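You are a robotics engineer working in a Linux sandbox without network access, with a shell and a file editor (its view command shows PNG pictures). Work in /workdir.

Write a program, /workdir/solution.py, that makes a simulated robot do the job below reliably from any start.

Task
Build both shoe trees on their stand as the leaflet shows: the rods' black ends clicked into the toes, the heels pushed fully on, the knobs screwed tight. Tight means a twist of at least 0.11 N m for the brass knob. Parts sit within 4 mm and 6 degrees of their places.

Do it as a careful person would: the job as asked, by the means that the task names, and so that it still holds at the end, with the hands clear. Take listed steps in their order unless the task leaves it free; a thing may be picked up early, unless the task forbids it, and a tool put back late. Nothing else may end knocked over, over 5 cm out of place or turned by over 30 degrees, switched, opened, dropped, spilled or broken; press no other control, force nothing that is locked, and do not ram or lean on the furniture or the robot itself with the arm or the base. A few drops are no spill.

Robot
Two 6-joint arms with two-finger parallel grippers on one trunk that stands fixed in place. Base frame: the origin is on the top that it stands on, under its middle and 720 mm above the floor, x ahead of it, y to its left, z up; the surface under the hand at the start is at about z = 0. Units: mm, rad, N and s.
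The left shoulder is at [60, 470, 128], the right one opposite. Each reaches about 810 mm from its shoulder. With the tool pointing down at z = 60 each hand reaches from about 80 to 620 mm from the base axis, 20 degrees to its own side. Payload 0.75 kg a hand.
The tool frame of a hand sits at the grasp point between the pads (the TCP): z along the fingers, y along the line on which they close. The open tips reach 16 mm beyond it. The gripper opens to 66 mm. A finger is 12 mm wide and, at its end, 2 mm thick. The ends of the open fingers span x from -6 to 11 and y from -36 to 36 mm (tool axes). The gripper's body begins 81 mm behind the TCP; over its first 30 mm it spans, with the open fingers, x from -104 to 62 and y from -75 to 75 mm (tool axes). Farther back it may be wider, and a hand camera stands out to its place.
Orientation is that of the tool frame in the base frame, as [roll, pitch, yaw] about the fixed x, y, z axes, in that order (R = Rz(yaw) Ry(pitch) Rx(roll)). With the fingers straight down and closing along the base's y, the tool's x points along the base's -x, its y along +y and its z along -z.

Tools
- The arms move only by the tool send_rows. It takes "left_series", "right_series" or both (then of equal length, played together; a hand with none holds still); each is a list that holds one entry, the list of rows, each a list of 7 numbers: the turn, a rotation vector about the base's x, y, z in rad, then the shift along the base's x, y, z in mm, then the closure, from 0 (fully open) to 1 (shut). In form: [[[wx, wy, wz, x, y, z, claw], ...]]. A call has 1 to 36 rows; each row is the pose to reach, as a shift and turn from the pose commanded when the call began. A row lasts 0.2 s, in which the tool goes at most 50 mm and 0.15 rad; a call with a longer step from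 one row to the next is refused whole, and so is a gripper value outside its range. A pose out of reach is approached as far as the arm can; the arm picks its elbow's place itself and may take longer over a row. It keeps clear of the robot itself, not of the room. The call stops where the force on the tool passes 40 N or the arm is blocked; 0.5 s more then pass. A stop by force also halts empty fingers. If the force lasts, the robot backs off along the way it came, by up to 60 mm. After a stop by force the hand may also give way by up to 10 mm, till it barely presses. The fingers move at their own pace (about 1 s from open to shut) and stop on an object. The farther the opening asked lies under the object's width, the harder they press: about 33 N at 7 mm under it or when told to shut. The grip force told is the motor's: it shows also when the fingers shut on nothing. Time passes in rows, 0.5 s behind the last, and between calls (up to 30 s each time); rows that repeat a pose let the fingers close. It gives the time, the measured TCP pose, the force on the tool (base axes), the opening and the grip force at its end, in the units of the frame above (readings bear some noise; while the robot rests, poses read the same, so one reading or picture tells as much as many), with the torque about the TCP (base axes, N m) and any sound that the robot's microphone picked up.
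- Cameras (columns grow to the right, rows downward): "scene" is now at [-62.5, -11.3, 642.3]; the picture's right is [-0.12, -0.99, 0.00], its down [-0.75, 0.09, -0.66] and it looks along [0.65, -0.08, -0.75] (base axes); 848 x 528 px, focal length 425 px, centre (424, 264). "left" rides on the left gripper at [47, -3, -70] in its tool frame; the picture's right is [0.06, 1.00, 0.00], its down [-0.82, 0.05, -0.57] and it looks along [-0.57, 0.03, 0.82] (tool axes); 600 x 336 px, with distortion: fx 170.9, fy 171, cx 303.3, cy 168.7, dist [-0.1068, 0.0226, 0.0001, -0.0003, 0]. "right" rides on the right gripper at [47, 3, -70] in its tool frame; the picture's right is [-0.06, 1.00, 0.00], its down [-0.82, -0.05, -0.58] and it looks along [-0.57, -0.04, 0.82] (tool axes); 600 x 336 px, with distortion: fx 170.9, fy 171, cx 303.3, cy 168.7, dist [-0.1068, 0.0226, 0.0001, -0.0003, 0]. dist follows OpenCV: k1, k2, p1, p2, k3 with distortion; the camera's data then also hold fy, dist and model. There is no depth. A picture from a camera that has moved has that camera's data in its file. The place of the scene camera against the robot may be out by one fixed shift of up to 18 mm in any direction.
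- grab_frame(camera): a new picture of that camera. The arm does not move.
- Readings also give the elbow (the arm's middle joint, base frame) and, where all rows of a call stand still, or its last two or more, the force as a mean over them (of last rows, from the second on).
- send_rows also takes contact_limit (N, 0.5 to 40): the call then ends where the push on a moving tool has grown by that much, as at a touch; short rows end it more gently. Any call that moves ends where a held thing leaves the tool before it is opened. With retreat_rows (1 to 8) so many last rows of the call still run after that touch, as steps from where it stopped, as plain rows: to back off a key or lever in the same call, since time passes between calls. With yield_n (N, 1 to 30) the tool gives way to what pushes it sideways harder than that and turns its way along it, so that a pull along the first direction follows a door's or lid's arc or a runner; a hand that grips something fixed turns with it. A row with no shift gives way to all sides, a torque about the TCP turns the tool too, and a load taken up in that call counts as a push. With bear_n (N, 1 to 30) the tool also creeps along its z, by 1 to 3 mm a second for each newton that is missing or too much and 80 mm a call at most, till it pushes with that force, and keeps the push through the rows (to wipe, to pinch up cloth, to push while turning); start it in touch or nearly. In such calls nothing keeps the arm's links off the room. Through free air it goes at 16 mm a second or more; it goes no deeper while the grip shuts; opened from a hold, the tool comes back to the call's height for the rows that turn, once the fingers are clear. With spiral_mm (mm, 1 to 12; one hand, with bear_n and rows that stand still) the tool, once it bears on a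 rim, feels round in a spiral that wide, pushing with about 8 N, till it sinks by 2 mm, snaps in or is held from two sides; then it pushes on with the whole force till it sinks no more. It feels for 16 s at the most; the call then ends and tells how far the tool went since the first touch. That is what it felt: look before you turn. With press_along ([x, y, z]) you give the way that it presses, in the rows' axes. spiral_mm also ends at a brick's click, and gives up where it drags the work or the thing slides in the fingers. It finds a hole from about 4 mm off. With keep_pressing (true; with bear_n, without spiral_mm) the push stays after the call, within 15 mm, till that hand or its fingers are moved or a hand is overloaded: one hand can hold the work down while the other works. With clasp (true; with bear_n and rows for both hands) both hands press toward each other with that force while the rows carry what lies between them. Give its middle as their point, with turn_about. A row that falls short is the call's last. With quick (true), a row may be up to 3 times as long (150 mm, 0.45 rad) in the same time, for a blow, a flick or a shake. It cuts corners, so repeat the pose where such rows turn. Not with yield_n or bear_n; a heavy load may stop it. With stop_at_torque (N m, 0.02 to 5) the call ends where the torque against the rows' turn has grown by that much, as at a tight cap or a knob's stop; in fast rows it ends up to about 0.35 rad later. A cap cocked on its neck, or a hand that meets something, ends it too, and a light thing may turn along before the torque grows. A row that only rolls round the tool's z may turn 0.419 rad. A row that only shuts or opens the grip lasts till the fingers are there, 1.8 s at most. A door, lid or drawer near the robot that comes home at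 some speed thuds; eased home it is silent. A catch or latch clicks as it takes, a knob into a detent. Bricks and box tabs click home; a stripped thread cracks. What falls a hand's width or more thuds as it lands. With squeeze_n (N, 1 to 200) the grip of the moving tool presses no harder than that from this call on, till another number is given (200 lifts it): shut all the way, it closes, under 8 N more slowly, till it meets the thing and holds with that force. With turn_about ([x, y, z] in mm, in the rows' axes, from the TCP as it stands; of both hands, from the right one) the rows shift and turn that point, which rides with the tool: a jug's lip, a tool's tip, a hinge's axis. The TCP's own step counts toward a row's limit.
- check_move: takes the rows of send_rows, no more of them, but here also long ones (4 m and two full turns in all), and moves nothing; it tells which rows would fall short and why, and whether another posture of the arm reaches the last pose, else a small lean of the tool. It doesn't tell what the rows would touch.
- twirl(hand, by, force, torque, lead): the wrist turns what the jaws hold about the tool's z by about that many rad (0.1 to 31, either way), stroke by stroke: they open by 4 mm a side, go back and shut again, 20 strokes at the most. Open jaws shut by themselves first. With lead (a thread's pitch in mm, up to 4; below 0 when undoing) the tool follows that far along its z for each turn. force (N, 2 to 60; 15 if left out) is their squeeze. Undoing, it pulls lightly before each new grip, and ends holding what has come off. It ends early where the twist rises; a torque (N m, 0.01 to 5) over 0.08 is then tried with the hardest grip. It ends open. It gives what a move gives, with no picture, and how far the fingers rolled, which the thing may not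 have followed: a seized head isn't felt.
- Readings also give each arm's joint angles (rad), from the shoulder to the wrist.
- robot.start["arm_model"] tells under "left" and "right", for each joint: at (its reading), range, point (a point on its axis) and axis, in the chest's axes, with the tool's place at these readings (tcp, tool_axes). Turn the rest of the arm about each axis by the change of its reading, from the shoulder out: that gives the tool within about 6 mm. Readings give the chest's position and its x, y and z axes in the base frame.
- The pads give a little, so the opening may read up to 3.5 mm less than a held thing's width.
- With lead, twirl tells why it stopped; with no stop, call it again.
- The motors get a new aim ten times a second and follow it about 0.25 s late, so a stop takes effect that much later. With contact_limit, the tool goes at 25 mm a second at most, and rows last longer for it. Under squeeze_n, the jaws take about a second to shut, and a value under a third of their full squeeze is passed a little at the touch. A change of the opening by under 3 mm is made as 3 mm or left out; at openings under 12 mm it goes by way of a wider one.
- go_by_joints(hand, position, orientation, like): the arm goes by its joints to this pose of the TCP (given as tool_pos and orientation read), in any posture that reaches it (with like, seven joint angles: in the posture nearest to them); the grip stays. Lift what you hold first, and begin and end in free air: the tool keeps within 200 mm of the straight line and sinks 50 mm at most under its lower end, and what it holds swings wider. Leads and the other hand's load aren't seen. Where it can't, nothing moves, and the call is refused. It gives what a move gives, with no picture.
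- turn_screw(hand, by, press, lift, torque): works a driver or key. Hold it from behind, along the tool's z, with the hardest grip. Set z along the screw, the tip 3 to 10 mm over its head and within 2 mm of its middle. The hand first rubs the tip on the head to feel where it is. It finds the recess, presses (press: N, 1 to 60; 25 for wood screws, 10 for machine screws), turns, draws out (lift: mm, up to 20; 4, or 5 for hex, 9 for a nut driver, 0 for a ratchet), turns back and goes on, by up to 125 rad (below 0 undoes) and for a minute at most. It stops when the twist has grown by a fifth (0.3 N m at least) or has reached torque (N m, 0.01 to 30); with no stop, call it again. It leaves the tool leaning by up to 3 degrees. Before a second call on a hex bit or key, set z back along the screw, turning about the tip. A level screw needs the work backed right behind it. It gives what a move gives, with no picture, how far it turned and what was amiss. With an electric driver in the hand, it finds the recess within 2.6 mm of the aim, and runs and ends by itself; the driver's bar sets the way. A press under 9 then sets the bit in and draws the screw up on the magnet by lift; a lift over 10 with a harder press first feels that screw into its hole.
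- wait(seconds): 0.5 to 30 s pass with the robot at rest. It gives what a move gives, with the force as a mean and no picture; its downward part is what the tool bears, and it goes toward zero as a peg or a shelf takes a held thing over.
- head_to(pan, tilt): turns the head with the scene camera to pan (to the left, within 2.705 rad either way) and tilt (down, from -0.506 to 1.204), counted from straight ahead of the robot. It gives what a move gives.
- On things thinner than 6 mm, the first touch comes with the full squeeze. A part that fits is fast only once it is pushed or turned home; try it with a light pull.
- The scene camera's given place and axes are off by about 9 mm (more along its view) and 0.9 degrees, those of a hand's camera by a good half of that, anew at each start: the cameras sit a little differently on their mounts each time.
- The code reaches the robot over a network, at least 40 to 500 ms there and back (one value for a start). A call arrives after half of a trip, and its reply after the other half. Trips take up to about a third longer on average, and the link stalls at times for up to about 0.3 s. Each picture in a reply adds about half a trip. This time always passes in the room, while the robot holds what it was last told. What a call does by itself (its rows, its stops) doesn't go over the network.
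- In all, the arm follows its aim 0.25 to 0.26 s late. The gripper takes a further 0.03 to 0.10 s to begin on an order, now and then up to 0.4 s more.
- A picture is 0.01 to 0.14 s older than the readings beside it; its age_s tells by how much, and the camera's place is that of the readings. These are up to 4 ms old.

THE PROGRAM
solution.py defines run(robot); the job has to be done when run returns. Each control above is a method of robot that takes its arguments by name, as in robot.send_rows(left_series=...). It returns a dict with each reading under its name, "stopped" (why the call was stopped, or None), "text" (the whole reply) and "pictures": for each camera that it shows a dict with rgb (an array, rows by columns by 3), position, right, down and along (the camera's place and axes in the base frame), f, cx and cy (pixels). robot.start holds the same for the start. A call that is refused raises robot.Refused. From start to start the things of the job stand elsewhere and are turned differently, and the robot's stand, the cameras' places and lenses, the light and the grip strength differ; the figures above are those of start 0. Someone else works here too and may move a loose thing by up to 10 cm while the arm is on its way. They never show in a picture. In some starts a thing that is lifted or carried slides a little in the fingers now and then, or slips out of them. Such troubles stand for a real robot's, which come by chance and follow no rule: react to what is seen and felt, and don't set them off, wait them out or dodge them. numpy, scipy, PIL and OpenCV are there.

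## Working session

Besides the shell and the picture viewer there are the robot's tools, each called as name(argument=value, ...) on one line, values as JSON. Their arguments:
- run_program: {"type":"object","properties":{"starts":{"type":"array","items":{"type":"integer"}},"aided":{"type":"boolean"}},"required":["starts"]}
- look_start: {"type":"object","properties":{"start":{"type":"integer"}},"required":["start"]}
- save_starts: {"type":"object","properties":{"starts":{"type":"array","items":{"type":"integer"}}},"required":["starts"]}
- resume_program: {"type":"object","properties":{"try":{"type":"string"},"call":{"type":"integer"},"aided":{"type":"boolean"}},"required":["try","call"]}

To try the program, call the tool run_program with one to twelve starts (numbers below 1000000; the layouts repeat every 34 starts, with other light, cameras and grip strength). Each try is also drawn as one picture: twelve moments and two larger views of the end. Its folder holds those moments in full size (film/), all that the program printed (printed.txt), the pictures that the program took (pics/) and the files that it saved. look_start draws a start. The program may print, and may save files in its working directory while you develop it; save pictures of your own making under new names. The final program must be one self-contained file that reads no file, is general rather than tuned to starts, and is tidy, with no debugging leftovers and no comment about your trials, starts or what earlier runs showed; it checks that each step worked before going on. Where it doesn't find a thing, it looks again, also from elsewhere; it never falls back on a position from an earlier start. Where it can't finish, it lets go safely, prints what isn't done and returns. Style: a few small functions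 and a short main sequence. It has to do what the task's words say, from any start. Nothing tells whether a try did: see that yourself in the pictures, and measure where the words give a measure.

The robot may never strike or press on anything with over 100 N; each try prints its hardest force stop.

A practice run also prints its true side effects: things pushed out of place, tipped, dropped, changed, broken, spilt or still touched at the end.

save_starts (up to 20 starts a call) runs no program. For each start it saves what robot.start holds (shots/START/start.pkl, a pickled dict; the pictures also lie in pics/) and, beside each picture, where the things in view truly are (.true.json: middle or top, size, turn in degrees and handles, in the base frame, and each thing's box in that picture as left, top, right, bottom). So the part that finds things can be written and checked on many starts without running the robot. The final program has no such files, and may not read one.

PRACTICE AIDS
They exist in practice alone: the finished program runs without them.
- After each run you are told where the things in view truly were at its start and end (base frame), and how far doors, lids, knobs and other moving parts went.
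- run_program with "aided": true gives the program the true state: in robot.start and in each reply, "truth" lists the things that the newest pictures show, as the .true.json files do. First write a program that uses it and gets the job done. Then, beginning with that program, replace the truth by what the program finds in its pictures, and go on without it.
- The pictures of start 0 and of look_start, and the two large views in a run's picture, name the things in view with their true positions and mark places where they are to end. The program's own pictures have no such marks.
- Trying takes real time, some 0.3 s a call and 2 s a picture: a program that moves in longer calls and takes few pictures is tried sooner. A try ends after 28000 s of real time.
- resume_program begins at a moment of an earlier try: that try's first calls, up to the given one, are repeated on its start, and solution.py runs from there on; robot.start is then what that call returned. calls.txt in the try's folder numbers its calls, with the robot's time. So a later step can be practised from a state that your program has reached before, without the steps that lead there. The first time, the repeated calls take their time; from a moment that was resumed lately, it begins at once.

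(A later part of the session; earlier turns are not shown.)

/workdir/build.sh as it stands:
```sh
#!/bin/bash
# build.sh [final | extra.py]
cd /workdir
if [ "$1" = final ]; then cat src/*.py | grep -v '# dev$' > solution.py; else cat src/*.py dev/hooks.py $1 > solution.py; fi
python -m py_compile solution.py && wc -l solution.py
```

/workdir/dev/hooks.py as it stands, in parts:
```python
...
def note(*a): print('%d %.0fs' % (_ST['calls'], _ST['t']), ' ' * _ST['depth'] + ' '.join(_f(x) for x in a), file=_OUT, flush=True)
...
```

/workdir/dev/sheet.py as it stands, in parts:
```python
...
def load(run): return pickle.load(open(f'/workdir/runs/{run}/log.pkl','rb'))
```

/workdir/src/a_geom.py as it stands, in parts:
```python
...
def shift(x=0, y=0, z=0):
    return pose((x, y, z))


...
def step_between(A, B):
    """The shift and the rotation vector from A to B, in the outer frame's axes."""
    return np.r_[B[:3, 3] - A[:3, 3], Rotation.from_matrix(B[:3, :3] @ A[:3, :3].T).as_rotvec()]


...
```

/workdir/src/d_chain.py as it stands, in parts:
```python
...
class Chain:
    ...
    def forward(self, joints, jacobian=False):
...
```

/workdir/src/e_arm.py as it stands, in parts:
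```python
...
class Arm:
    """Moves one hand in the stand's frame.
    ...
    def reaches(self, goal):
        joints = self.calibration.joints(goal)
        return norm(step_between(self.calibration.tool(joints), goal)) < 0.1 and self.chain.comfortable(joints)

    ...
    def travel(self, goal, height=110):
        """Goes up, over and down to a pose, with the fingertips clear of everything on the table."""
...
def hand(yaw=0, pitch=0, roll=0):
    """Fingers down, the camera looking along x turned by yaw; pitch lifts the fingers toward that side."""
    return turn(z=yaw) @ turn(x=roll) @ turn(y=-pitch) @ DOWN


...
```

```bash
cd /workdir; cat src/d_chain.py src/f_find.py; cat dev/hooks.py dev/lg.sh dev/pv.py dev/z1.py dev/x2.py
```

```text
# ---------------------------------------------------------------- arms

JOINTS = [0, 1, 3, 4, 5, 6]


class Chain:
    """An arm's kinematics as its motors read them, in the base frame."""

    def __init__(self, model, chest):
        self.zero = np.array(model['at'])[JOINTS]
        self.limits = np.array(model['range'])[JOINTS]
        self.points = np.array(model['point'])[JOINTS] + chest
        self.axes = unit(np.array(model['axis'])[JOINTS])
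        axes = Rotation.from_matrix(np.array(model['tool_axes']).T).as_matrix()
        self.tool = pose(np.add(model['tcp'], chest), axes)
        self.shoulder = self.points[1]

    def forward(self, joints, jacobian=False):
        T, points, axes = np.eye(4), [], []
        for point, axis, angle in zip(self.points, self.axes, joints - self.zero):
            points.append(T[:3, :3] @ point + T[:3, 3])
            axes.append(T[:3, :3] @ axis)
            R = cv2.Rodrigues(axis * angle)[0]
            T = T @ pose(point - R @ point, R)
        T = T @ self.tool
        return (T, np.c_[np.cross(axes, T[:3, 3] - points), axes].T) if jacobian else T

    def inverse(self, goal, joints):
        for _ in range(30):
            T, J = self.forward(joints, True)
            change = np.linalg.solve(J, step_between(T, goal))
            joints = joints + change / max(1, norm(change) / 0.3)
            if norm(change) < 1e-3:
                break
        return joints

    def facing(self, goal):
        """A relaxed posture that is turned toward the goal."""
        now, wanted = (np.arctan2(*(T[:3, 3] - self.shoulder)[1::-1]) for T in (self.tool, goal))
        return np.array([self.zero[0] + self.axes[0, 2] * (wanted - now), 0.1, 1.5, 0, 1.5, 0])

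    def comfortable(self, joints):
        inside = (joints > self.limits[:, 0] + 0.06) & (joints < self.limits[:, 1] - 0.06)
        wrist = apply(self.forward(joints) @ inv(self.tool), self.points[4])
        return inside.all() and joints[4] > 0.3 and norm(wrist - self.shoulder) < 592


class Calibration:
    """What the readings miss: joint offsets, the arm's foot in the stand's frame, the camera's mount."""

    def __init__(self, chain, mount, stand):
        self.chain, self.mount_as_told = chain, mount
        self.foot_as_told = inv(stand) @ shift(*chain.shoulder)
        self.x = np.zeros(24)
        self.cov = spread((0.008, 2.2), (18, 1.2), (4, 0.5), (0.3, 0.06))
        self.slack = self.cov[18:, 18:].copy()

    def base(self, x):
        return self.foot_as_told @ twist(x[6:12]) @ shift(*-self.chain.shoulder)

    def mount(self, x):
        return twist(x[12:18] * [1, 1, 1, 0, 0, 0]) @ self.mount_as_told @ twist(x[12:18] * [0, 0, 0, 1, 1, 1])

    def tool(self, joints, x=None):
        x = self.x if x is None else x
        return self.base(x) @ self.chain.forward(joints + x[:6]) @ twist(x[18:])

    def camera(self, joints, x=None):
        return self.tool(joints, x) @ self.mount(self.x if x is None else x)

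    def joints(self, goal, near=None):
        goal = inv(self.base(self.x)) @ goal
        joints = self.chain.inverse(goal, self.chain.facing(goal) if near is None else near + self.x[:6])
        return (joints - self.x[:6] + np.pi) % (2 * np.pi) - np.pi

    def forget_slack(self):
        """The last six numbers are the play of a single pose."""
        self.x[18:], self.cov[18:], self.cov[:, 18:] = 0, 0, 0
        self.cov[18:, 18:] = self.slack

    def update(self, picture, edges, place, nudges):
        """Fits from each of the nudged starts and takes the best fit over if it is good."""
        self.forget_slack()
        fits = [Fit(picture, edges, place, self.x, self.cov, self.x + nudge) for nudge in nudges]
        fit = max(fits, key=lambda fit: fit.count)
        if fit.share > 0.4 and fit.count >= 20:
            self.x, self.cov = fit.x, fit.cov
        self.x[18:] = 0
        return fit

    def fit_fingers(self, picture, gap):
        return self.update(picture, lambda eye: finger_edges(gap), lambda x: inv(self.mount(x)), [0])

    def fit_stand(self, picture):
        unsure = np.sqrt(np.diag(self.cov)[3:6]).max() > 0.02
        nudges = [0] + [sign * 0.06 * np.eye(24)[k] for k in (3, 4, 5) for sign in (-1, 1) if unsure]
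        return self.update(picture, stand_edges, lambda x: inv(self.camera(picture.joints, x)), nudges)


# ---------------------------------------------------------------- finding things

def fit_pose(picture, edges, T, cov, middle=(0, 0, 0), frame=np.eye(4)):
    """Refines a pose given in `frame`; `cov` is about the point `middle`, in that frame's axes."""
    pivot = shift(*apply(T, middle))
    before, after = inv(picture.pose) @ frame @ pivot, inv(pivot) @ T
    fit = Fit(picture, edges, lambda x: before @ twist(x) @ after, np.zeros(6), cov)
    fit.pose = pivot @ twist(fit.x) @ after
    return fit


def fit_part(picture, part, T, cov, frame=np.eye(4)):
    return fit_pose(picture, part.edges, T, cov, part.middle, frame)


def fit_stand(picture):
    """The stand's pose in the base frame, as the scene camera has it."""
    xs, ys = np.arange(100, 600, 2.0), np.arange(-500, 500, 2.0)
    pine = picture.maps[..., WOOD] - picture.maps[..., CEDAR] - picture.maps[..., BRASS]
    mask = cv2.morphologyEx(np.uint8(picture.from_above(pine, xs, ys, 25) > 0.4), cv2.MORPH_OPEN, np.ones((9, 9)))
    contours = cv2.findContours(mask, cv2.RETR_EXTERNAL, cv2.CHAIN_APPROX_NONE)[0]
    if not contours:
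        return None
    (v, u), _, angle = cv2.minAreaRect(max(contours, key=cv2.contourArea))
    guess = shift(xs[0] + 2 * u, ys[0] + 2 * v) @ turn(z=-((angle + 45) % 90 - 45))
    fits = [fit_pose(picture, stand_edges, shift(z=z) @ guess, spread((9, 1.5))) for z in (0, -15, 15)]
    fit = max(fits, key=lambda fit: fit.count)
    return fit.pose if fit.share > 0.5 else None


def find_stand(robot):
    for pan, tilt in (None, None), (0, 0.9), (0.3, 1), (-0.3, 1):
        if pan is not None:
            robot.head_to(pan=pan, tilt=tilt)
        T = fit_stand(grab(robot, 'scene'))
        if T is not None:
            return shift(*T[:2, 3]) @ turn(z=heading(T))
    raise Failed('the stand was not found')


def resting(part, rotation, spot):
    """The pose of a part that lies on the ground, turned so, with its middle over a spot."""
    T = pose(rotation=rotation[:3, :3]) @ shift(*-part.middle)
    return shift(spot[0], spot[1], ground(spot) - apply(T, part.body)[:, 2].min()) @ T


def spot_of(part, T):
    return apply(T, part.middle)


def on_table(point):
    return -290 < point[0] < 175 and abs(point[1]) < 600


def patches(picture, part):
    """Rough poses for the patches that have the part's colour and about its size."""
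    mask = np.uint8(cv2.GaussianBlur(picture.maps[..., part.cue], (0, 0), 1) > 0.3) & picture.free
    _, labels, stats, middles = cv2.connectedComponentsWithStats(mask)
    spots = []
    for k in np.flatnonzero(stats[:, cv2.CC_STAT_AREA] > 20)[1:]:
        spot = picture.on_level(middles[k], 25)
        spot = picture.on_level(middles[k], ground(spot) + part.middle[2])
        shape = cv2.convexHull(np.float32(picture.project(apply(resting(part, np.eye(4), spot), part.body))))
        size = stats[k, cv2.CC_STAT_AREA] / max(cv2.contourArea(shape), 1)
        if on_table(spot) and 0.3 < size < 1.5:
            spots.append(spot)
        elif on_table(spot) and 1.5 <= size < 3.5:
            pixels = np.float32(np.argwhere(labels == k)[:, ::-1])
            halves = cv2.kmeans(pixels, 2, None, (cv2.TERM_CRITERIA_MAX_ITER, 10, 0), 2, cv2.KMEANS_PP_CENTERS)[2]
            spots += list(picture.on_level(halves, spot[2]))
    return [shift(*spot - part.middle) for spot in spots]


def rod_likeness(picture, poses):
    """How much the picture shows a bar with a black end at each of these poses."""
    places = [(8, 5), (8, 14), (8, 28), (11, -110), *((11, y) for y in range(-6, -95, -11))]
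    pattern = np.array([[(side * x, y, 0, 1) for side in (-1, 0, 1)] for x, y in places])
    pixels = picture.project(np.einsum('nij,psj->npsi', poses[:, :3], pattern))
    left, middle, right = np.moveaxis(picture.sample(picture.maps, pixels)[..., [BRIGHT, WOOD]], 2, 0)
    steel = np.median(middle[:, 4:], axis=1, keepdims=True)
    way = unit(steel - np.median(np.concatenate([left[:, 4:], right[:, 4:]], 1), axis=1, keepdims=True))
    stands_out = np.minimum(((middle - left) * way).sum(2), ((middle - right) * way).sum(2))
    bar = np.sort((stands_out * picture.sees(pixels).all(2))[:, 4:], axis=1)[:, 1:7].mean(1)
    ends = ((steel - middle[:, 3:4]) * way).sum(2)[:, 0]
    around = np.c_[(left + right)[:, :2, 0].mean(1) / 2, middle[:, 2, 0], steel[:, 0, 0] - 0.7]
    black = around.min(1) - middle[:, :2, 0].max(1)
    return np.minimum(bar, 2 * ends).clip(0) * black.clip(0) * (1 - steel[:, 0, 1]) * (1 - middle[:, 0, 1])


def bars(picture):
    """Rough poses for the rods: dark spots from which a bar leads away."""
    xs, ys = np.arange(-290, 175, 2.0), np.arange(-600, 300, 2.0)
    light = picture.from_above(picture.maps[..., BRIGHT], xs, ys, 23)
    dark = cv2.GaussianBlur(light, (0, 0), 4) - cv2.GaussianBlur(light, (0, 0), 1.5)
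    peaks = (dark > 0.05) & (dark == cv2.dilate(dark, np.ones((5, 5)))) & (cv2.erode(light, np.ones((7, 7))) > 0)
    turns = np.array([turn(z=yaw) @ shift(y=y) for yaw in range(0, 360, 3) for y in (-6, -11)])
    found = []
    for row, column in np.argwhere(peaks):
        poses = shift(xs[row], ys[column], 23) @ turns
        scores = rod_likeness(picture, poses)
        found.append((scores.max(), poses[scores.argmax()]))
    rods = []
    for score, T in sorted(found, key=lambda item: -item[0]):
        apart = [np.abs(apply(inv(other), spot_of(Rod, T)) - Rod.middle)[:2] > (15, 90) for other in rods]
        if score > 0.05 and on_table(spot_of(Rod, T)) and all(map(any, apart)):
            rods.append(T)
    return rods


def sightings(picture, part):
    return bars(picture) if part is Rod else patches(picture, part)


def overlap(picture, part, T):
    """How well the part's silhouette at a pose agrees with the patch of its colour (0 to 1)."""
    pixels = picture.project(apply(T, part.body))
    drawn = cv2.fillConvexPoly(np.zeros_like(picture.free), cv2.convexHull(np.int32(np.rint(pixels))), 1)
    around = cv2.dilate(drawn, np.ones((15, 15))) & picture.free
    coloured = np.uint8(picture.maps[..., part.cue] > 0.3) & around
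    return (drawn & coloured).sum() / max(((drawn | coloured) & around).sum(), 1)


def guesses(picture, part, rough):
    """The poses worth fitting for a part that was sighted roughly."""
    spot = spot_of(part, rough)
    if part is Rod:
        flanks = apply(rough, [[(x, y, 0) for y in range(-90, 0, 2)] for x in (-8, 8)])
        wood = picture.sample(picture.maps, picture.project(flanks))[..., WOOD]
        on_rests = ground(spot) == BOARD_TOP and (wood > 0.5).sum(1).min() >= 3
        return [shift(*picture.on_level(picture.project(spot), ground(spot) + (14 if on_rests else 5)) - spot) @ rough]
    poses = []
    for rest in part.rests:
        turns = [resting(part, turn(z=yaw) @ rest, spot) for yaw in range(0, 360, 20)]
        poses += sorted(turns, key=lambda T: -overlap(picture, part, T))[:5]
    return poses


def recognise(picture, part, rough):
    """Fits a part that was sighted roughly, lying flat or else leaning. Gives the best fit, or None."""
    fits = []
    for guess in guesses(picture, part, rough):
        loose = fit_part(picture, part, guess, spread(((4, 4, 3), (5, 5, 8))))
        fits.append(fit_part(picture, part, loose.pose, spread((2, 3))))
        flat = shift(*spot_of(part, loose.pose)[:2] - spot_of(part, guess)[:2]) @ guess
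        yaw = np.degrees(step_between(guess, loose.pose)[5])
        flat = about(spot_of(part, flat), turn(z=yaw)) @ flat
        fits.append(fit_part(picture, part, flat, FLAT))
        fits[-1].share += 0.04
    fit = max(fits, key=lambda fit: fit.share * (fit.count > 25))
    return fit if fit.share > 0.65 and fit.count > 25 else None


# ======== development hooks ========
import pickle as _pk, traceback as _tb, os as _os, time as _tm
np.set_printoptions(precision=1, suppress=True, linewidth=200)
_OUT = open('log.txt', 'w'); _ST = dict(depth=0, calls=0, t=0., pics=[], robot=None)
def _f(v):
    if isinstance(v, np.ndarray) and v.shape == (4, 4):
        R = v[:3, :3]
        return '<%.1f %.1f %.1f | h%.1f z(%.1f %.1f %s)>' % (*v[:3, 3], heading(v), *np.degrees(np.arcsin(np.clip(R[:2, 2], -1, 1))), '+' if R[2, 2] > 0 else '-')
    if isinstance(v, Fit): return 'Fit(%.2f n%d %s %s)' % (v.share, v.count, _f(getattr(v, 'pose', '')), v.x * [1, 1, 1, 57.3, 57.3, 57.3] if len(v.x) == 6 else '')
    if isinstance(v, type): return v.__name__
    if isinstance(v, Arm): return v.name
    if isinstance(v, Picture): return 'pic%s' % getattr(v, 'n', '')
    if isinstance(v, (list, tuple)): return '[' + ' '.join(_f(x) for x in v[:8]) + ']'
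    if isinstance(v, np.ndarray): return str(v) if v.size <= 8 else 'arr'
    if isinstance(v, (float, np.floating)): return '%.2f' % v
    if isinstance(v, (int, str, bool, np.bool_, np.integer)) or v is None: return str(v)
    return ''
def note(*a): print('%d %.0fs' % (_ST['calls'], _ST['t']), ' ' * _ST['depth'] + ' '.join(_f(x) for x in a), file=_OUT, flush=True)
def _trace(owner, name, enter=False, extra=None):
    d = owner if isinstance(owner, dict) else None
    if (name not in d) if d is not None else not hasattr(owner, name): return
    fn = d[name] if d is not None else getattr(owner, name)
    def w(*a, **k):
        if enter: note('>', name, *a)
        _ST['depth'] += 1
        try: r = fn(*a, **k)
        finally: _ST['depth'] -= 1
        if not _ST.get('mute'): note(name, *(() if enter else a), '->', r, *(extra(a, k, r) if extra else ()))
        return r
    if d is not None: d[name] = w
    else: setattr(owner, name, w)
class _Proxy:
    def __init__(s, r): s._r = r; s.start = r.start; s.Refused = r.Refused
    def __getattr__(s, n):
        fn = getattr(s._r, n)
        def w(**k):
            r = fn(**k); _ST['calls'] += 1; _ST['t'] = r.get('time', _ST['t']); _ST['last'] = r
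            opts = {a: b for a, b in k.items() if 'series' not in a}
            tail = [l for l in r['text'].split('\n') if l.strip() and not l.startswith(('time', 'left', 'right', 'chest', 'head', 'stops so far', 'hardest press'))]
            if n != 'grab_frame' and (r.get('stopped') or tail and tail != _ST.get('plain') or set(opts) - {'squeeze_n', 'seconds'}):
                note('  #', n, str(opts), 'STOP' if r.get('stopped') else '', ' / '.join(tail)[:400], str([a for a, b in r.items() if not a.startswith(('time', 'left', 'right', 'chest', 'head', 'text', 'stop', 'pictures', 'truth'))])[:200])
            if 'truth' in r: _ST['truth'] = r['truth']
            return r
        return w
_grab = grab
def grab(robot, camera):
    r = robot.grab_frame(camera=camera); d = r['pictures'][camera]; p = Picture(d); p.n = len(_ST['pics']); p.traces = []; p.cam = camera
    _flush(); _ST['pics'].append(p); p.data = d; return p
def _flush():
    for p in _ST['pics']:
        if p is not None:
            _pk.dump(dict(data=p.data, cam=p.cam, pose=p.pose, tool=getattr(p, 'tool', None), joints=getattr(p, 'joints', None), free=np.packbits(p.free), traces=p.traces[-4:], t=_ST['t']), open('p%03d.pkl' % p.n, 'wb'))
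    _ST['pics'][:] = [None] * len(_ST['pics'])
_init = Fit.__init__
def _fit(s, picture, *a, **k):
    _init(s, picture, *a, **k)
    if hasattr(s, 'trace') and hasattr(picture, 'traces') and not _ST.get('mute'): picture.traces.append(s.trace)
Fit.__init__ = _fit
def _muted(name):
    if name not in globals(): return
    fn = globals()[name]
    def w(*a, **k):
        m = _ST.get('mute'); _ST['mute'] = True
        try: r = fn(*a, **k)
        finally: _ST['mute'] = m
        if name == 'recognise' and r is not None: fit_part(a[0], a[1], r.pose, spread((.3, .3)))
        return r
    globals()[name] = w
def _where(a, k, r):
    arm = a[0]; e = step_between(a[1], arm.pose) * [1, 1, 1, 57.3, 57.3, 57.3]
    return 'err', e, 'F', np.array(_ST['last'].get(arm.name + '_force', [0.]), float), 'gap', arm.gap
_G = globals()
for _n in ('recognise', 'fit_stand'): _muted(_n)
for _n in ('fit_part', 'sightings', 'recognise', 'find_stand', 'rod_guesses'): _trace(_G, _n)
_trace(Bench, 'anchor')
for _n in ('calibrate', 'hold_down', 'seat_toe', 'insert_rod', 'mount_heel', 'screw_knob', 'relay_knob'): _trace(_G, _n, True)
for _n in ('move', 'settle'): _trace(Arm, _n, extra=_where)
_trace(Arm, 'set_gap', extra=lambda a, k, r: ('gap', a[0].gap, 'N', r[a[0].name + '_grip_force']))
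_trace(Arm, 'press', extra=lambda a, k, r: (a[0].pose, 'F', np.array(_ST['last'].get(a[0].name + '_force', [0.]), float), 'gap', a[0].gap))
for _n in ('fit_stand', 'fit_fingers'): _trace(Calibration, _n)
for _n in ('find', 'grip', 'examine'): _trace(Bench, _n, True)
_send = Arm.send; _SENDS = []
def _s(self, aims, **k):
    a0, q0 = self.aim, self.joints; r = _send(self, aims, **k)
    _SENDS.append(dict(arm=self.name, call=_ST['calls'], a0=a0, q0=q0, aim=aims[-1], q=self.joints, doubt=self.doubt.copy(), F=r[self.name + '_force'], M=r[self.name + '_torque'], k=k, n=len(aims), gap=self.gap, J=self.chain.forward(self.joints, True)[1], lag0=self.lag(self.joints, 0), text=r['text']))
    return r
Arm.send = _s
def checkpoint(bench, name):
    robot = bench.robot; bench.robot = bench.left.robot = bench.right.robot = None
    placed = bench.placed; bench.placed = [(p.__name__, T) for p, T in placed]
    def plain(o): return {k: ({'__': type(v).__name__, **plain(v)} if isinstance(v, (Arm, Chain, Calibration)) else v) for k, v in vars(o).items()}
    _pk.dump(plain(bench), open('cp_%s.pkl' % name, 'wb')); note('CHECKPOINT', name, 'call', _ST['calls'])
    bench.placed = placed; bench.robot = bench.left.robot = bench.right.robot = robot
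def restore(robot, path):
    def build(d, cls):
        o = object.__new__(cls)
        for k, v in d.items(): setattr(o, k, build(v, _G[v['__']]) if isinstance(v, dict) and '__' in v else v)
        return o
    b = build(_pk.load(open(path, 'rb')), Bench); b.placed = [(_G[n], T) for n, T in b.placed]
    b.robot = b.left.robot = b.right.robot = robot
    return b
_run = run
def run(robot):
    try: (_G.get('dev_run') or _run)(_Proxy(robot))
    except Exception: note(_tb.format_exc()); print(_tb.format_exc()[-400:])
    _pk.dump(_SENDS, open('sends.pkl', 'wb')); _flush(); note('END cpu', _tm.process_time())
#!/bin/bash
# lg.sh run from-pattern grep-pattern
awk "/$2/{f=1} f" /workdir/runs/$1/log.txt | grep -E "${3:-.}" | sed -E 's/ arr//; s/ -> True//; s/  +/ /g' | cut -c1-${4:-210}
"""pv.py run n1 n2 ... [-c size] : sheet of logged pictures with fit traces"""
import sys; from core import *
def getpic(run,n):
    d=pickle.load(open(glob.glob(f'/workdir/runs/{run}*/p{int(n):03d}.pkl')[0],'rb')); p=Picture(d['data']); p.pose=d['pose']; p.tool=d['tool']; p.joints=d['joints']; p.traces=d['traces']
    p.free=np.unpackbits(d['free'])[:p.free.size].reshape(p.free.shape); return p
if __name__=='__main__':
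    a=sys.argv[1:]; size=None
    if '-c' in a: k=a.index('-c'); size=int(a[k+1]); a=a[:k]+a[k+2:]
    ims=[];lab=[]
    for x in a:
        if '_start' in x: run=x; continue
        p=getpic(run,x); rgb=255*(np.clip(p.rgb,0,255)/255)**.8*(1-.15*(1-p.free[...,None])*np.array([1,1,0])); lab.append(x)
        if size:
            sc=max(1,round(400/size)); im=show(rgb,p.traces[-1:],sc); c=np.median(p.traces[-1][0],0) if p.traces else np.array([300,168])
            c=np.int32(np.clip(c,size/2,np.array(rgb.shape[1::-1])-size/2)*sc); h=size*sc//2; ims.append(im[c[1]-h:c[1]+h,c[0]-h:c[0]+h])
        else: ims.append(cv2.resize(show(rgb,p.traces,2),(750,420),interpolation=cv2.INTER_AREA))
    sheet(ims,min(len(ims),4 if size else 2),'/workdir/v/a.png',flip=False,labels=lab)
import sys; from pv import *
# z1.py run x0 y0 x1 y1 scale n...
run=sys.argv[1]; x0,y0,x1,y1,sc=map(int,sys.argv[2:7]); ims=[]; lab=[]
for a in sys.argv[7:]:
    if '_start' in a: run=a; continue
    p=getpic(run,a.rstrip('r')); rgb=255*(np.clip(p.data['rgb'] if hasattr(p,'data') else p.rgb,0,255)/255)**.7
    ims.append(show(rgb,[] if a.endswith('r') else p.traces[-1:],sc)[y0*sc:y1*sc,x0*sc:x1*sc]); lab.append(a)
sheet(ims,min(len(ims),max(1,1600//((x1-x0)*sc))),'/workdir/v/a.png',flip=False,labels=lab)
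def dev_run(robot):
    y = robot.start['arm_model']['left']['tcp']
    import glob
    for path in sorted(glob.glob('/workdir/runs/011_start*/cp_toes.pkl')):
        bench = restore(robot, path)
        if norm(bench.left.told[:3, 3] - robot.start['left_tool_pos']) < 1.5: break
    note(path)
    for x in TREES[:1]:
        hold_down(bench, x)
        for side in BORES:
            insert_rod(bench, x, side)
        bench.left.push(np.zeros(3))
    bench.park(bench.right)
    bench.park(bench.left)
```

View /workdir/start0/pics/000_scene.png

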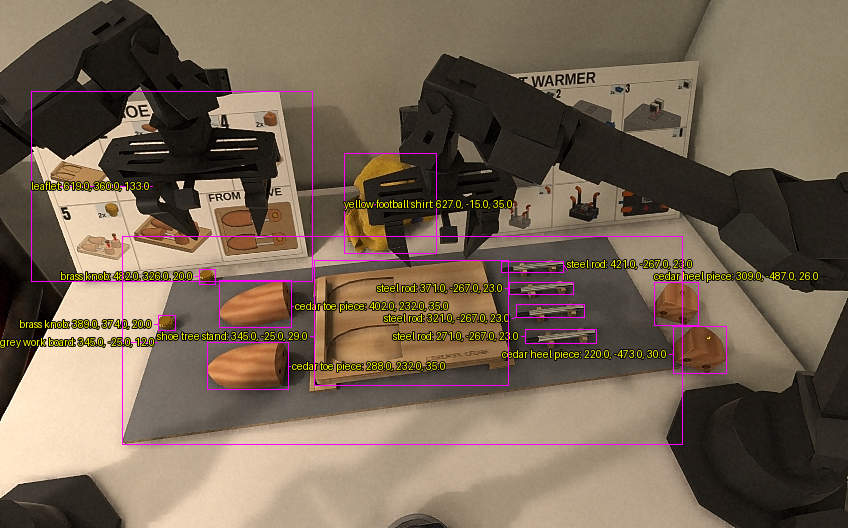

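```bash
cd /workdir; awk '/> mount_heel/{n++} n>=2' runs/013_start0/log.txt | sed -E 's/ arr//; s/ -> True//; s/  +/ /g' | cut -c1-230 | head -40; echo ------; awk '/> mount_heel/{n++} n>=1' runs/013_start6/log.txt | sed -E 's/ arr//; s/ -> True//; s/  +/ /g' | cut -c1-230 | head -40
```

```text
360 794s > mount_heel -50
361 796s set_gap right 66 -> gap 65.80 N 0.00
361 796s > find right Heel [-50 -150 0]
362 796s sightings pic97 Heel -> [<-127.3 -453.6 0.0 | h-0.0 z(0.0 0.0 +)>]
362 796s > examine right Heel <-127.3 -453.6 0.0 | h-0.0 z(0.0 0.0 +)>
364 810s move right <-94.6 -421.5 109.6 | h-140.6 z(-0.0 -0.0 -)> err [-1.6 1.8 3.9 -0.1 1.3 0.1] F [12.9 2.4 1. ] gap 65.80
365 810s sightings pic98 Heel -> [<-130.5 -449.7 0.0 | h-0.0 z(0.0 0.0 +)>]
365 810s fit_part pic98 Heel <-125.6 -445.6 3.3 | h66.9 z(-0.7 -10.5 +)> -> Fit(0.93 n79 <-125.6 -445.6 3.3 | h66.8 z(-0.7 -10.5 +)> [-0. 0. -0. -0. -0. -0.])
365 810s recognise pic98 Heel <-130.5 -449.7 0.0 | h-0.0 z(0.0 0.0 +)> -> Fit(0.93 n79 <-125.6 -445.6 3.3 | h66.9 z(-0.7 -10.5 +)> [-0. -0. 0.1 0.4 -0.2 -0. ])
365 810s examine -> Fit(0.93 n79 <-125.6 -445.6 3.3 | h66.9 z(-0.7 -10.5 +)> [-0. -0. 0.1 0.4 -0.2 -0. ])
365 810s find -> Fit(0.93 n79 <-125.6 -445.6 3.3 | h66.9 z(-0.7 -10.5 +)> [-0. -0. 0.1 0.4 -0.2 -0. ])
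365 810s > grip right Heel <-125.6 -445.6 3.3 | h66.9 z(-0.7 -10.5 +)> <-139.9 -446.7 42.3 | h156.2 z(14.4 4.3 -)> 52
366 813s set_gap right 66 -> gap 65.80 N 0.20
369 829s move right <-153.6 -450.8 95.4 | h156.2 z(14.4 4.3 -)> err [ 12.6 6.7 4.8 12.8 7.7 -56.1] F [8.3 1.5 0.6] gap 65.80
370 829s fit_part pic99 Heel <-125.6 -445.6 3.3 | h66.9 z(-0.7 -10.5 +)> -> Fit(0.90 n74 <-122.4 -444.1 3.9 | h67.7 z(-0.5 -10.2 +)> [ 3.3 1.5 0.6 -0.3 0.1 0.9])
371 832s move right <-145.9 -448.5 65.4 | h156.2 z(14.4 4.3 -)> 10 err [ 11. 6.2 26.8 9.5 5.9 -42.5] F [2.6 1. 6.3] gap 65.80
372 832s fit_part pic100 Heel <-125.6 -445.6 3.3 | h66.9 z(-0.7 -10.5 +)> -> Fit(0.89 n73 <-122.5 -443.6 3.8 | h67.6 z(-0.5 -10.4 +)> [ 3.2 1.9 0.5 -0.1 0.1 0.8])
373 836s move right <-142.4 -447.5 51.9 | h156.2 z(14.4 4.3 -)> 10 err [ 9.8 8.5 37.8 7.1 5.7 -32.8] F [-5. 3.2 8.8] gap 65.80
374 838s move right <-139.9 -446.7 42.3 | h156.2 z(14.4 4.3 -)> 10 err [ 9.7 7.6 46.2 5. 5.3 -25.2] F [-2.2 2.7 8.1] gap 65.80
382 846s settle right <-139.9 -446.7 42.3 | h156.2 z(14.4 4.3 -)> 1.20 -> False err [ 8.4 7.5 44.6 4.9 5.5 -25.2] F [-1.1 1.3 3.1] gap 65.80
383 848s set_gap right 0 -> gap 0.00 N 25.60
384 850s set_gap right 66 -> gap 66.10 N 0.00
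384 850s grip -> None
385 852s move right <-131.6 -438.7 125.0 | h129.7 z(10.7 3.9 -)> err [ 5.9 4.3 19.2 1.5 1.6 -4.1] F [ 4.5 1.2 -9.3] gap 66.10
385 852s Traceback (most recent call last):
 File "solution.py", line 1243, in run
 try: (_G.get('dev_run') or _run)(_Proxy(robot))
 ~~~~~~~~~~~~~~~~~~~~~~~~~~~^^^^^^^^^^^^^^^
 File "solution.py", line 1133, in run
 mount_heel(bench, x)
 ~~~~~~~~~~^^^^^^^^^^
 File "solution.py", line 1165, in w
 try: r = fn(*a, **k)
 ~~^^^^^^^^^
 File "solution.py", line 1083, in mount_heel
 arm.move(hold.tool(shift(z=55) @ behind))
 ^^^^^^^^^
AttributeError: 'NoneType' object has no attribute 'tool'

385 852s END cpu 57.03
------
314 625s > mount_heel 50
315 627s set_gap right 66 -> gap 65.90 N 0.00
315 627s > find right Heel [50 -150 0]
316 627s sightings pic90 Heel -> [<-136.7 -394.9 9.0 | h-0.0 z(0.0 0.0 +)>]
316 627s > examine right Heel <-136.7 -394.9 9.0 | h-0.0 z(0.0 0.0 +)>
317 630s move right <-87.5 -48.3 110.0 | h90.9 z(22.8 17.4 -)> err [ 1.9 -1.6 -1.1 -0.1 -0.1 0.1] F [ -1.3 -0.3 -10.8] gap 65.90
319 641s move right <-139.3 -341.9 129.1 | h-90.0 z(0.0 -0.0 -)> err [-1.2 2.3 1.6 -0.8 1. -0.1] F [8.7 5.9 0.5] gap 65.90
320 641s sightings pic91 Heel -> [<-147.3 -339.9 0.0 | h-0.0 z(0.0 0.0 +)> <9.1 -345.1 9.0 | h-0.0 z(0.0 0.0 +)>]
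322 655s move right <-128.0 -385.2 120.1 | h109.3 z(-0.0 0.0 -)> err [-0.5 1.4 -0.7 0.1 0.7 -0.3] F [-1.5 1.2 2.8] gap 65.90
323 655s sightings pic92 Heel -> [<9.5 -346.4 9.0 | h-0.0 z(0.0 0.0 +)> <-147.9 -329.4 0.0 | h-0.0 z(0.0 0.0 +)>]
323 655s fit_part pic92 Heel <-142.7 -333.8 7.2 | h73.0 z(-0.2 0.9 +)> -> Fit(0.98 n82 <-142.7 -333.8 7.2 | h73.0 z(-0.3 0.9 +)> [-0. -0. -0. 0. -0. -0.])
323 655s recognise pic92 Heel <-147.9 -329.4 0.0 | h-0.0 z(0.0 0.0 +)> -> Fit(0.99 n83 <-142.7 -333.8 7.2 | h73.0 z(-0.2 0.9 +)> [ 0. -0.1 0.2 -0. 0.2 0. ])
323 655s examine -> Fit(0.99 n83 <-142.7 -333.8 7.2 | h73.0 z(-0.2 0.9 +)> [ 0. -0.1 0.2 -0. 0.2 0. ])
323 655s find -> Fit(0.99 n83 <-142.7 -333.8 7.2 | h73.0 z(-0.2 0.9 +)> [ 0. -0.1 0.2 -0. 0.2 0. ])
323 655s > grip right Heel <-142.7 -333.8 7.2 | h73.0 z(-0.2 0.9 +)> <-153.4 -329.9 47.1 | h163.0 z(0.2 -0.9 -)> 52
324 657s set_gap right 66 -> gap 65.90 N 0.10
325 662s move right <-153.6 -329.0 102.1 | h163.0 z(0.2 -0.9 -)> err [ 0.7 -1.4 1.4 0. 0.1 0. ] F [ 1.7 -1. 7.4] gap 65.90
326 662s fit_part pic93 Heel <-142.7 -333.8 7.2 | h73.0 z(-0.2 0.9 +)> -> Fit(0.91 n73 <-142.8 -335.2 7.6 | h72.7 z(-0.1 0.9 +)> [ 0. -1.5 0.4 0.1 0.2 -0.3])
327 664s move right <-153.5 -329.5 71.1 | h163.0 z(0.2 -0.9 -)> 10 err [ 0.4 -0.2 4.7 0.1 0. -0.1] F [ 0.6 -1.9 8.5] gap 65.90
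328 664s fit_part pic94 Heel <-142.7 -333.8 7.2 | h73.0 z(-0.2 0.9 +)> -> Fit(0.93 n76 <-142.9 -335.6 8.3 | h72.0 z(-0.0 0.8 +)> [-0.1 -1.8 1.1 0.2 0.2 -1. ])
329 665s move right <-153.4 -329.7 57.1 | h163.0 z(0.2 -0.9 -)> 10 err [ 2. 0.6 16.5 0.1 0. -0.1] F [ 1.2 -1.3 7.5] gap 65.90
330 667s move right <-153.4 -329.9 47.1 | h163.0 z(0.2 -0.9 -)> 10 err [ 0.4 1.2 26.2 -0. 0.2 0.2] F [0.7 0.9 4.4] gap 65.90
338 673s settle right <-153.4 -329.9 47.1 | h163.0 z(0.2 -0.9 -)> 1.20 -> False err [ 0.1 1.1 25.8 -0.1 0.3 0.2] F [0.9 0.3 1.3] gap 65.90
339 675s set_gap right 0 -> gap 0.00 N 25.30
340 677s set_gap right 66 -> gap 65.90 N 0.00
340 677s grip -> None
341 679s move right <-153.5 -328.9 125.0 | h163.2 z(-0.1 -1.0 -)> err [ 0.1 1.4 10.9 0.1 0.2 0.6] F [ 2. 0.1 -11.3] gap 65.90
341 679s Traceback (most recent call last):
 File "solution.py", line 1243, in run
 try: (_G.get('dev_run') or _run)(_Proxy(robot))
 ~~~~~~~~~~~~~~~~~~~~~~~~~~~^^^^^^^^^^^^^^^
 File "solution.py", line 1133, in run
 mount_heel(bench, x)
 ~~~~~~~~~~^^^^^^^^^^
 File "solution.py", line 1165, in w
 try: r = fn(*a, **k)
 ~~^^^^^^^^^
 File "solution.py", line 1083, in mount_heel
 arm.move(hold.tool(shift(z=55) @ behind))
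 ^^^^^^^^^
```

```bash
cd /workdir; awk '/> insert_rod/{n++} n>=4' runs/013_start6/log.txt | sed -E 's/ arr//; s/ -> True//; s/  +/ /g' | grep -vE '^[0-9]+ [0-9]+s +move' | cut -c1-200 | head -70
```

```text
233 489s > insert_rod -50 -15
234 491s set_gap right 66 -> gap 65.80 N 0.00
237 499s fit_part pic69 SeatedToe <-50.0 13.0 26.6 | h-0.0 z(0.0 0.0 +)> -> Fit(0.82 n67 <-50.4 13.9 26.5 | h1.0 z(0.0 0.0 +)> [-1.2 0.9 -0.1 -0. 0. 1. ])
237 499s fit_part pic69 SeatedToe <-50.0 17.0 26.6 | h-0.0 z(0.0 0.0 +)> -> Fit(0.85 n70 <-50.3 14.1 26.5 | h1.1 z(0.0 -0.0 +)> [-1.3 -2.9 -0.1 0. 0. 1.1])
237 499s > find right Rod [-50 -200 0]
238 499s sightings pic70 Rod -> [<-23.7 -204.0 23.0 | h3.0 z(0.0 0.0 +)> <87.1 240.9 23.0 | h174.0 z(0.0 0.0 +)> <-209.6 -486.5 23.0 | h156.0 z(0.0 0.0 +)>]
238 499s > examine right Rod <-23.7 -204.0 23.0 | h3.0 z(0.0 0.0 +)>
241 510s sightings pic71 Rod -> [<-26.0 -204.0 23.0 | h-0.0 z(0.0 0.0 +)>]
241 510s fit_part pic71 Rod <-25.2 -204.2 23.0 | h0.1 z(0.0 -0.0 +)> -> Fit(0.85 n76 <-25.2 -204.2 23.0 | h0.1 z(0.0 -0.0 +)> [-0. -0. -0. 0. 0. -0.])
241 510s recognise pic71 Rod <-26.0 -204.0 23.0 | h-0.0 z(0.0 0.0 +)> -> Fit(0.88 n75 <-25.2 -204.2 23.0 | h0.1 z(0.0 -0.0 +)> [-1.4 -0.7 -0. 0. 0. -1.5])
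241 510s examine -> Fit(0.88 n75 <-25.2 -204.2 23.0 | h0.1 z(0.0 -0.0 +)> [-1.4 -0.7 -0. 0. 0. -1.5])
241 510s find -> Fit(0.88 n75 <-25.2 -204.2 23.0 | h0.1 z(0.0 -0.0 +)> [-1.4 -0.7 -0. 0. 0. -1.5])
241 510s > grip right Rod <-25.2 -204.2 23.0 | h0.1 z(0.0 -0.0 +)> <-25.1 -253.4 31.5 | h90.1 z(-0.0 15.0 -)> 10 28
242 512s set_gap right 28 -> gap 27.80 N 0.10
246 522s fit_part pic72 Rod <-25.2 -204.2 23.0 | h0.1 z(0.0 -0.0 +)> -> Fit(0.61 n46 <-24.6 -201.5 23.0 | h0.2 z(0.0 0.0 +)> [ 0.8 2.7 -0. -0. 0. 0.1])
248 525s fit_part pic73 Rod <-25.2 -204.2 23.0 | h0.1 z(0.0 -0.0 +)> -> Fit(0.44 n32 <-24.6 -201.9 22.9 | h-0.3 z(0.0 0.0 +)> [ 0.4 2.3 -0. -0. 0. -0.4])
250 528s settle right <-25.1 -253.4 31.5 | h90.1 z(-0.0 15.0 -)> 1.20 err [-0.1 -0.8 0.1 0. -0.1 -0.1] F [ 2.9 -0.1 8.3] gap 27.80
251 529s set_gap right 0 -> gap 8.50 N 32.80
252 529s fit_part pic74 Rod <-46.0 0.0 21.0 | h90.0 z(-15.0 -0.0 -)> <-25.2 -253.2 31.3 | h90.1 z(-0.2 15.0 -)> -> Fit(0.40 n23 <-46.8 -0.5 20.6 | h89.7 z(-7.0 0.0 -)> [ 0.4 -0.8 5.6 -0. -8. -0.3])
252 529s grip -> 
256 541s fit_part pic75 Rod <-46.8 -0.5 20.6 | h89.7 z(-7.0 0.0 -)> <-65.2 -98.0 70.8 | h91.5 z(23.9 15.3 -)> -> Fit(0.53 n31 <-45.5 -1.4 26.9 | h90.5 z(-13.8 0.0 -)> [ 0.3 -0.3 1.2 0.1 6.8 0.7])
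256 541s slip [ 1.3 -0.8 6.3 0.1 6.8 0.7]
260 547s tip at [ 0.2 -4.8 -1.9]
261 549s TIP 0 0 [ 3. 0.4 -3.7] [-6.60 -21.50 1.60]
266 554s tip at [ 0.3 -4.8 2.2]
267 556s TIP 0 1.50 [2. 0.5 0.3] [-5.80 -19.30 0.30]
272 562s tip at [ 1.2 -4.5 -1. ]
273 564s TIP 0 -1.50 [ 1.7 0.8 -3.3] [-5.00 -19.00 0.30]
278 570s tip at [ 1.8 -5.4 -0.2]
279 572s TIP 1.50 0 [ 3.4 0.8 -3.6] [-5.80 -20.50 0.50]
284 578s tip at [-1.8 -3.6 -1.3]
285 580s TIP -1.50 0 [-0.6 1.2 -2.2] [-4.00 -18.60 0.70]
290 585s tip at [-1.3 -5.6 2.1]
291 588s TIP 0 3 [1.1 1.9 0.2] [-6.10 -18.40 -1.30]
296 593s tip at [ 0.9 -4.3 -2.4]
297 595s TIP 0 -3 [ 1.7 1.4 -3.4] [-7.00 -22.60 7.90]
299 598s # send_rows {} STOP stopped in row 7 (right hand): the force on the tool passed its limit at 40 N (the readings are from after the stop); the commanded pose is now the measured one []
299 598s before 8 [ 4.4 2.4 -5. ] [2.00 4.70 2.60]
300 599s before 12 [ 3.7 3.1 -4.8] [-4.50 -21.60 3.40]
301 601s before 15 [ 3.9 4.4 -4.6] [-6.60 -29.30 1.30]
302 602s before 18 [ 3.5 6.6 -4.4] [-6.10 -26.00 5.70]
303 604s before 21 [ 2.7 10.1 -2.9] [-4.40 -24.80 2.50]
304 606s before 24 [ 1.7 15.6 -0.9] [-3.90 -23.60 -0.70]
305 607s after [-0.4 23.2 2.2] [-7.00 -30.90 -1.00]
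307 611s set_gap right 20 -> gap 20.00 N 0.10
308 612s insert_rod -> None
309 614s CHECKPOINT rods call 309
309 614s > hold_down 50
310 615s set_gap left 0 -> gap 0.00 N 25.80
314 625s held <-5.1 0.9 1.3 | h-0.4 z(-1.2 0.1 +)> [1.20 1.50 18.70]
314 625s hold_down -> None
314 625s > mount_heel 50
315 627s set_gap right 66 -> gap 65.90 N 0.00
315 627s > find right Heel [50 -150 0]
316 627s sightings pic90 Heel -> [<-136.7 -394.9 9.0 | h-0.0 z(0.0 0.0 +)>]
316 627s > examine right Heel <-136.7 -394.9 9.0 | h-0.0 z(0.0 0.0 +)>
320 641s sightings pic91 Heel -> [<-147.3 -339.9 0.0 | h-0.0 z(0.0 0.0 +)> <9.1 -345.1 9.0 | h-0.0 z(0.0 0.0 +)>]
323 655s sightings pic92 Heel -> [<9.5 -346.4 9.0 | h-0.0 z(0.0 0.0 +)> <-147.9 -329.4 0.0 | h-0.0 z(0.0 0.0 +)>]
323 655s fit_part pic92 Heel <-142.7 -333.8 7.2 | h73.0 z(-0.2 0.9 +)> -> Fit(0.98 n82 <-142.7 -333.8 7.2 | h73.0 z(-0.3 0.9 +)> [-0. -0. -0. 0. -0. -0.])
323 655s recognise pic92 Heel <-147.9 -329.4 0.0 | h-0.0 z(0.0 0.0 +)> -> Fit(0.99 n83 <-142.7 -333.8 7.2 | h73.0 z(-0.2 0.9 +)> [ 0. -0.1 0.2 -0. 0.2 0. ])
323 655s examine -> Fit(0.99 n83 <-142.7 -333.8 7.2 | h73.0 z(-0.2 0.9 +)> [ 0. -0.1 0.2 -0. 0.2 0. ])
323 655s find -> Fit(0.99 n83 <-142.7 -333.8 7.2 | h73.0 z(-0.2 0.9 +)> [ 0. -0.1 0.2 -0. 0.2 0. ])
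323 655s > grip right Heel <-142.7 -333.8 7.2 | h73.0 z(-0.2 0.9 +)> <-153.4 -329.9 47.1 | h163.0 z(0.2 -0.9 -)> 52
324 657s set_gap right 66 -> gap 65.90 N 0.10
326 662s fit_part pic93 Heel <-142.7 -333.8 7.2 | h73.0 z(-0.2 0.9 +)> -> Fit(0.91 n73 <-142.8 -335.2 7.6 | h72.7 z(-0.1 0.9 +)> [ 0. -1.5 0.4 0.1 0.2 -0.3])
328 664s fit_part pic94 Heel <-142.7 -333.8 7.2 | h73.0 z(-0.2 0.9 +)> -> Fit(0.93 n76 <-142.9 -335.6 8.3 | h72.0 z(-0.0 0.8 +)> [-0.1 -1.8 1.1 0.2 0.2 -1. ])
338 673s settle right <-153.4 -329.9 47.1 | h163.0 z(0.2 -0.9 -)> 1.20 -> False err [ 0.1 1.1 25.8 -0.1 0.3 0.2] F [0.9 0.3 1.3] gap 65.90
339 675s set_gap right 0 -> gap 0.00 N 25.30
340 677s set_gap right 66 -> gap 65.90 N 0.00
340 677s grip -> None
```

```bash
cd /workdir; python - <<'E'
import json,glob,numpy as np
for n in range(34):
    f=glob.glob(f'shots/{n}/pics/*scene*.true.json')
    if not f: print(n,'none'); continue
    d=json.load(open(f[0]))
    if n==0: print(json.dumps(d)[:700])
    items=d if isinstance(d,list) else d.get('things',d)
    def get(k): return [t for t in items if k in t['name']]
    def p(t): return np.array(t.get('middle',t.get('top')))
    H=get('heel');K=get('knob');T=get('toe')
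    s='%2d H '%n+' '.join('(%d %d %d r%d a%d)'%(*p(t),np.hypot(p(t)[0]-60,p(t)[1]+470),t.get('turn',0)) for t in H)
    if len(H)==2: s+=' d%d'%np.linalg.norm((p(H[0])-p(H[1]))[:2])
    s+=' | K '+' '.join('(%d %d %d r%d)'%(*p(t),np.hypot(p(t)[0]-60,p(t)[1]-470)) for t in K)
    if len(K)==2: s+=' d%d'%np.linalg.norm((p(K[0])-p(K[1]))[:2])
    print(s)
E
grep -l check_move dev/*.py
```

```text
{"time_s": 0.0, "things": [{"name": "cedar toe piece", "centre": [288.0, 232.0, 35.0], "size": [66.0, 52.0, 115.0], "yaw": -5.0, "tilt": 90, "foot_top_z": [9.0, 61.0], "box": [207, 342, 288, 389]}, {"name": "cedar heel piece", "centre": [220.0, -473.0, 30.0], "size": [52.0, 52.0, 52.0], "yaw": -24.0, "tilt": 10, "foot_top_z": [-2.0, 62.0], "box": [673, 326, 726, 373]}, {"name": "cedar toe piece", "centre": [402.0, 232.0, 35.0], "size": [66.0, 52.0, 115.0], "yaw": 5.0, "tilt": 90, "foot_top_z": [9.0, 61.0], "box": [219, 280, 291, 327]}, {"name": "cedar heel piece", "centre": [309.0, -487.0, 26.0], "size": [52.0, 52.0, 52.0], "yaw": -30.0, "tilt": 0, "foot_top_z": [0.0, 52.0], "box": [654, 282Traceback (most recent call last):
  File "<stdin>", line 11, in <module>
  File "<stdin>", line 11, in <genexpr>
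TypeError: iteration over a 0-d array
```

```bash
cd /workdir; cat > dev/lay.py <<'E'
import json,glob,numpy as np
for n in range(34):
    f=glob.glob(f'/workdir/shots/{n}/pics/*scene*.true.json')
    items=json.load(open(f[0]))['things']
    def get(k): return [t for t in items if k in t['name']]
    def p(t): return np.array(t['centre'])
    H=get('heel');K=get('knob');T=get('toe')
    s='%2d H '%n+' '.join('(%d %d r%d a%d t%d)'%(*p(t)[:2],np.hypot(p(t)[0]-60,p(t)[1]+470),t.get('yaw',0),t.get('tilt',0)) for t in H)
    if len(H)==2: s+=' d%d'%np.linalg.norm((p(H[0])-p(H[1]))[:2])
    s+=' | K '+' '.join('(%d %d r%d t%d)'%(*p(t)[:2],np.hypot(p(t)[0]-60,p(t)[1]-470),t.get('tilt',0)) for t in K)
    if len(K)==2: s+=' d%d'%np.linalg.norm((p(K[0])-p(K[1]))[:2])
    print(s)
E
python dev/lay.py
```

```text
 0 H (220 -473 r160 a-24 t10) (309 -487 r249 a-30 t0) d90 | K (389 374 r342 t0) (482 326 r445 t0) d104
 1 H (177 -384 r145 a-105 t12) (268 -422 r213 a-90 t0) d98 | K (260 334 r241 t0) (440 338 r402 t0) d180
 2 H (182 -284 r222 a-129 t13) (211 -467 r151 a-89 t12) d185 | K (383 345 r346 t0) (339 371 r296 t0) d51
 3 H (329 -439 r270 a-34 t0) (190 -315 r202 a-52 t13) d186 | K (452 384 r401 t0) (472 192 r497 t0) d193
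 4 H (224 -340 r209 a178 t0) (361 -419 r305 a121 t0) d158 | K (256 373 r218 t0) (424 409 r369 t0) d171
 5 H (213 -298 r230 a92 t0) (348 -443 r289 a151 t0) d198 | K (186 332 r186 t0) (468 415 r411 t0) d293
 6 H (205 -418 r154 a-18 t0) (349 -424 r292 a137 t0) d144 | K (409 337 r373 t0) (189 213 r287 t0) d252
 7 H (233 -381 r194 a76 t0) (413 -375 r365 a69 t0) d180 | K (461 343 r420 t0) (239 358 r211 t0) d222
 8 H (207 -300 r224 a92 t0) (315 -483 r255 a16 t0) d212 | K (210 362 r184 t0) (377 407 r323 t0) d172
 9 H (176 -322 r188 a-47 t9) (409 -442 r350 a57 t0) d262 | K (341 321 r318 t0) (460 356 r415 t0) d124
10 H (306 -475 r246 a-84 t0) (383 -441 r324 a110 t0) d84 | K (332 349 r297 t0) (455 371 r407 t0) d124
11 H (401 -408 r346 a-177 t0) (208 -490 r149 a-2 t0) d209 | K (240 348 r217 t0) (505 176 r533 t90) d315
12 H (282 -466 r222 a-2 t12) (174 -294 r209 a-150 t11) d203 | K (356 350 r319 t0) (218 369 r187 t0) d139
13 H (291 -468 r231 a125 t9) (187 -381 r155 a-38 t12) d135 | K (221 229 r289 t0) (466 325 r431 t0) d263
14 H (329 -390 r280 a88 t0) (330 -488 r270 a2 t0) d98 | K (347 347 r312 t0) (408 383 r358 t0) d70
15 H (276 -458 r216 a-42 t17) (378 -468 r318 a-44 t12) d102 | K (355 358 r315 t0) (250 341 r229 t0) d106
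16 H (181 -321 r191 a141 t13) (374 -465 r314 a-14 t13) d240 | K (317 409 r264 t0) (264 453 r204 t90) d68
17 H (201 -328 r200 a-76 t0) (383 -405 r329 a-170 t0) d197 | K (190 250 r255 t0) (478 187 r504 t0) d294
18 H (211 -413 r161 a80 t15) (397 -334 r363 a-179 t0) d202 | K (482 281 r462 t0) (251 460 r191 t0) d292
19 H (341 -442 r282 a-153 t0) (405 -346 r366 a-90 t0) d115 | K (357 397 r305 t0) (469 380 r418 t0) d113
20 H (233 -464 r173 a-67 t13) (363 -496 r304 a7 t0) d133 | K (454 382 r403 t0) (202 312 r212 t0) d261
21 H (397 -470 r337 a49 t9) (183 -296 r213 a84 t13) d275 | K (286 370 r247 t0) (479 114 r549 t0) d320
22 H (206 -477 r146 a75 t0) (364 -401 r311 a13 t0) d175 | K (482 362 r435 t0) (209 248 r267 t0) d295
23 H (181 -243 r257 a118 t13) (267 -423 r212 a-71 t10) d199 | K (187 337 r183 t0) (299 457 r239 t0) d164
24 H (366 -405 r312 a93 t0) (215 -263 r258 a-35 t0) d207 | K (250 339 r230 t0) (191 250 r256 t0) d106
25 H (152 -344 r156 a-49 t0) (336 -417 r281 a-21 t0) d197 | K (487 144 r537 t0) (239 378 r201 t0) d340
26 H (281 -416 r227 a-176 t12) (205 -274 r243 a78 t0) d161 | K (394 444 r335 t0) (472 459 r412 t0) d79
27 H (275 -430 r218 a-84 t0) (173 -311 r195 a-126 t11) d156 | K (484 357 r438 t0) (502 90 r582 t0) d267
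28 H (290 -368 r251 a164 t0) (176 -227 r269 a92 t11) d181 | K (241 481 r181 t180) (211 327 r207 t0) d156
29 H (224 -361 r196 a144 t0) (399 -408 r344 a73 t13) d181 | K (433 401 r379 t0) (214 287 r239 t0) d246
30 H (366 -498 r307 a55 t0) (215 -381 r178 a150 t0) d191 | K (410 356 r368 t0) (221 407 r172 t0) d195
31 H (354 -406 r300 a-164 t0) (235 -483 r175 a-166 t0) d141 | K (467 215 r480 t0) (276 344 r250 t0) d230
32 H (213 -409 r164 a-164 t0) (335 -397 r284 a55 t0) d122 | K (142 267 r218 t90) (230 343 r212 t0) d116
33 H (231 -487 r171 a146 t0) (379 -474 r319 a71 t11) d148 | K (217 358 r192 t0) (454 406 r399 t0) d241
```

```bash
cd /workdir; cat > dev/x3.py <<'E'
def dev_run(robot):
    stand = shift(345, -25, 0)
    arm = Arm(robot, 'right', stand)
    arm.travel(inv(stand) @ shift(250, -280, 200) @ hand(40))
    def check(goal, approach=True):
        origin = arm.chain.forward(arm.aim)
        goals = [shift(z=130 - goal[2, 3]) @ goal @ shift(z=-0), goal @ shift(z=-55), goal]
        rows = [[*np.roll(step_between(origin, stand @ G), 3).tolist(), 0] for G in goals]
        t = _tm.time()
        r = robot._r.check_move(right_series=[rows])
        return r, _tm.time() - t
    first = True
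    for r in 145, 180:
        for yaw in 0, 45, 90, 135, 175:
            for pitch in 0, 20, -20:
                goal = inv(stand) @ shift(60 + r, -470, 30) @ hand(yaw, pitch) @ shift(-3, 0, -16)
                rep, dt = check(goal)
                if first: note(str({k: v for k, v in rep.items() if k != 'text'})); first = False
                note(r, yaw, pitch, arm.reaches(goal), '%.1f' % dt, rep['text'].replace('\n', ' / '))
E
./build.sh dev/x3.py
```

```text
1264 solution.py
```

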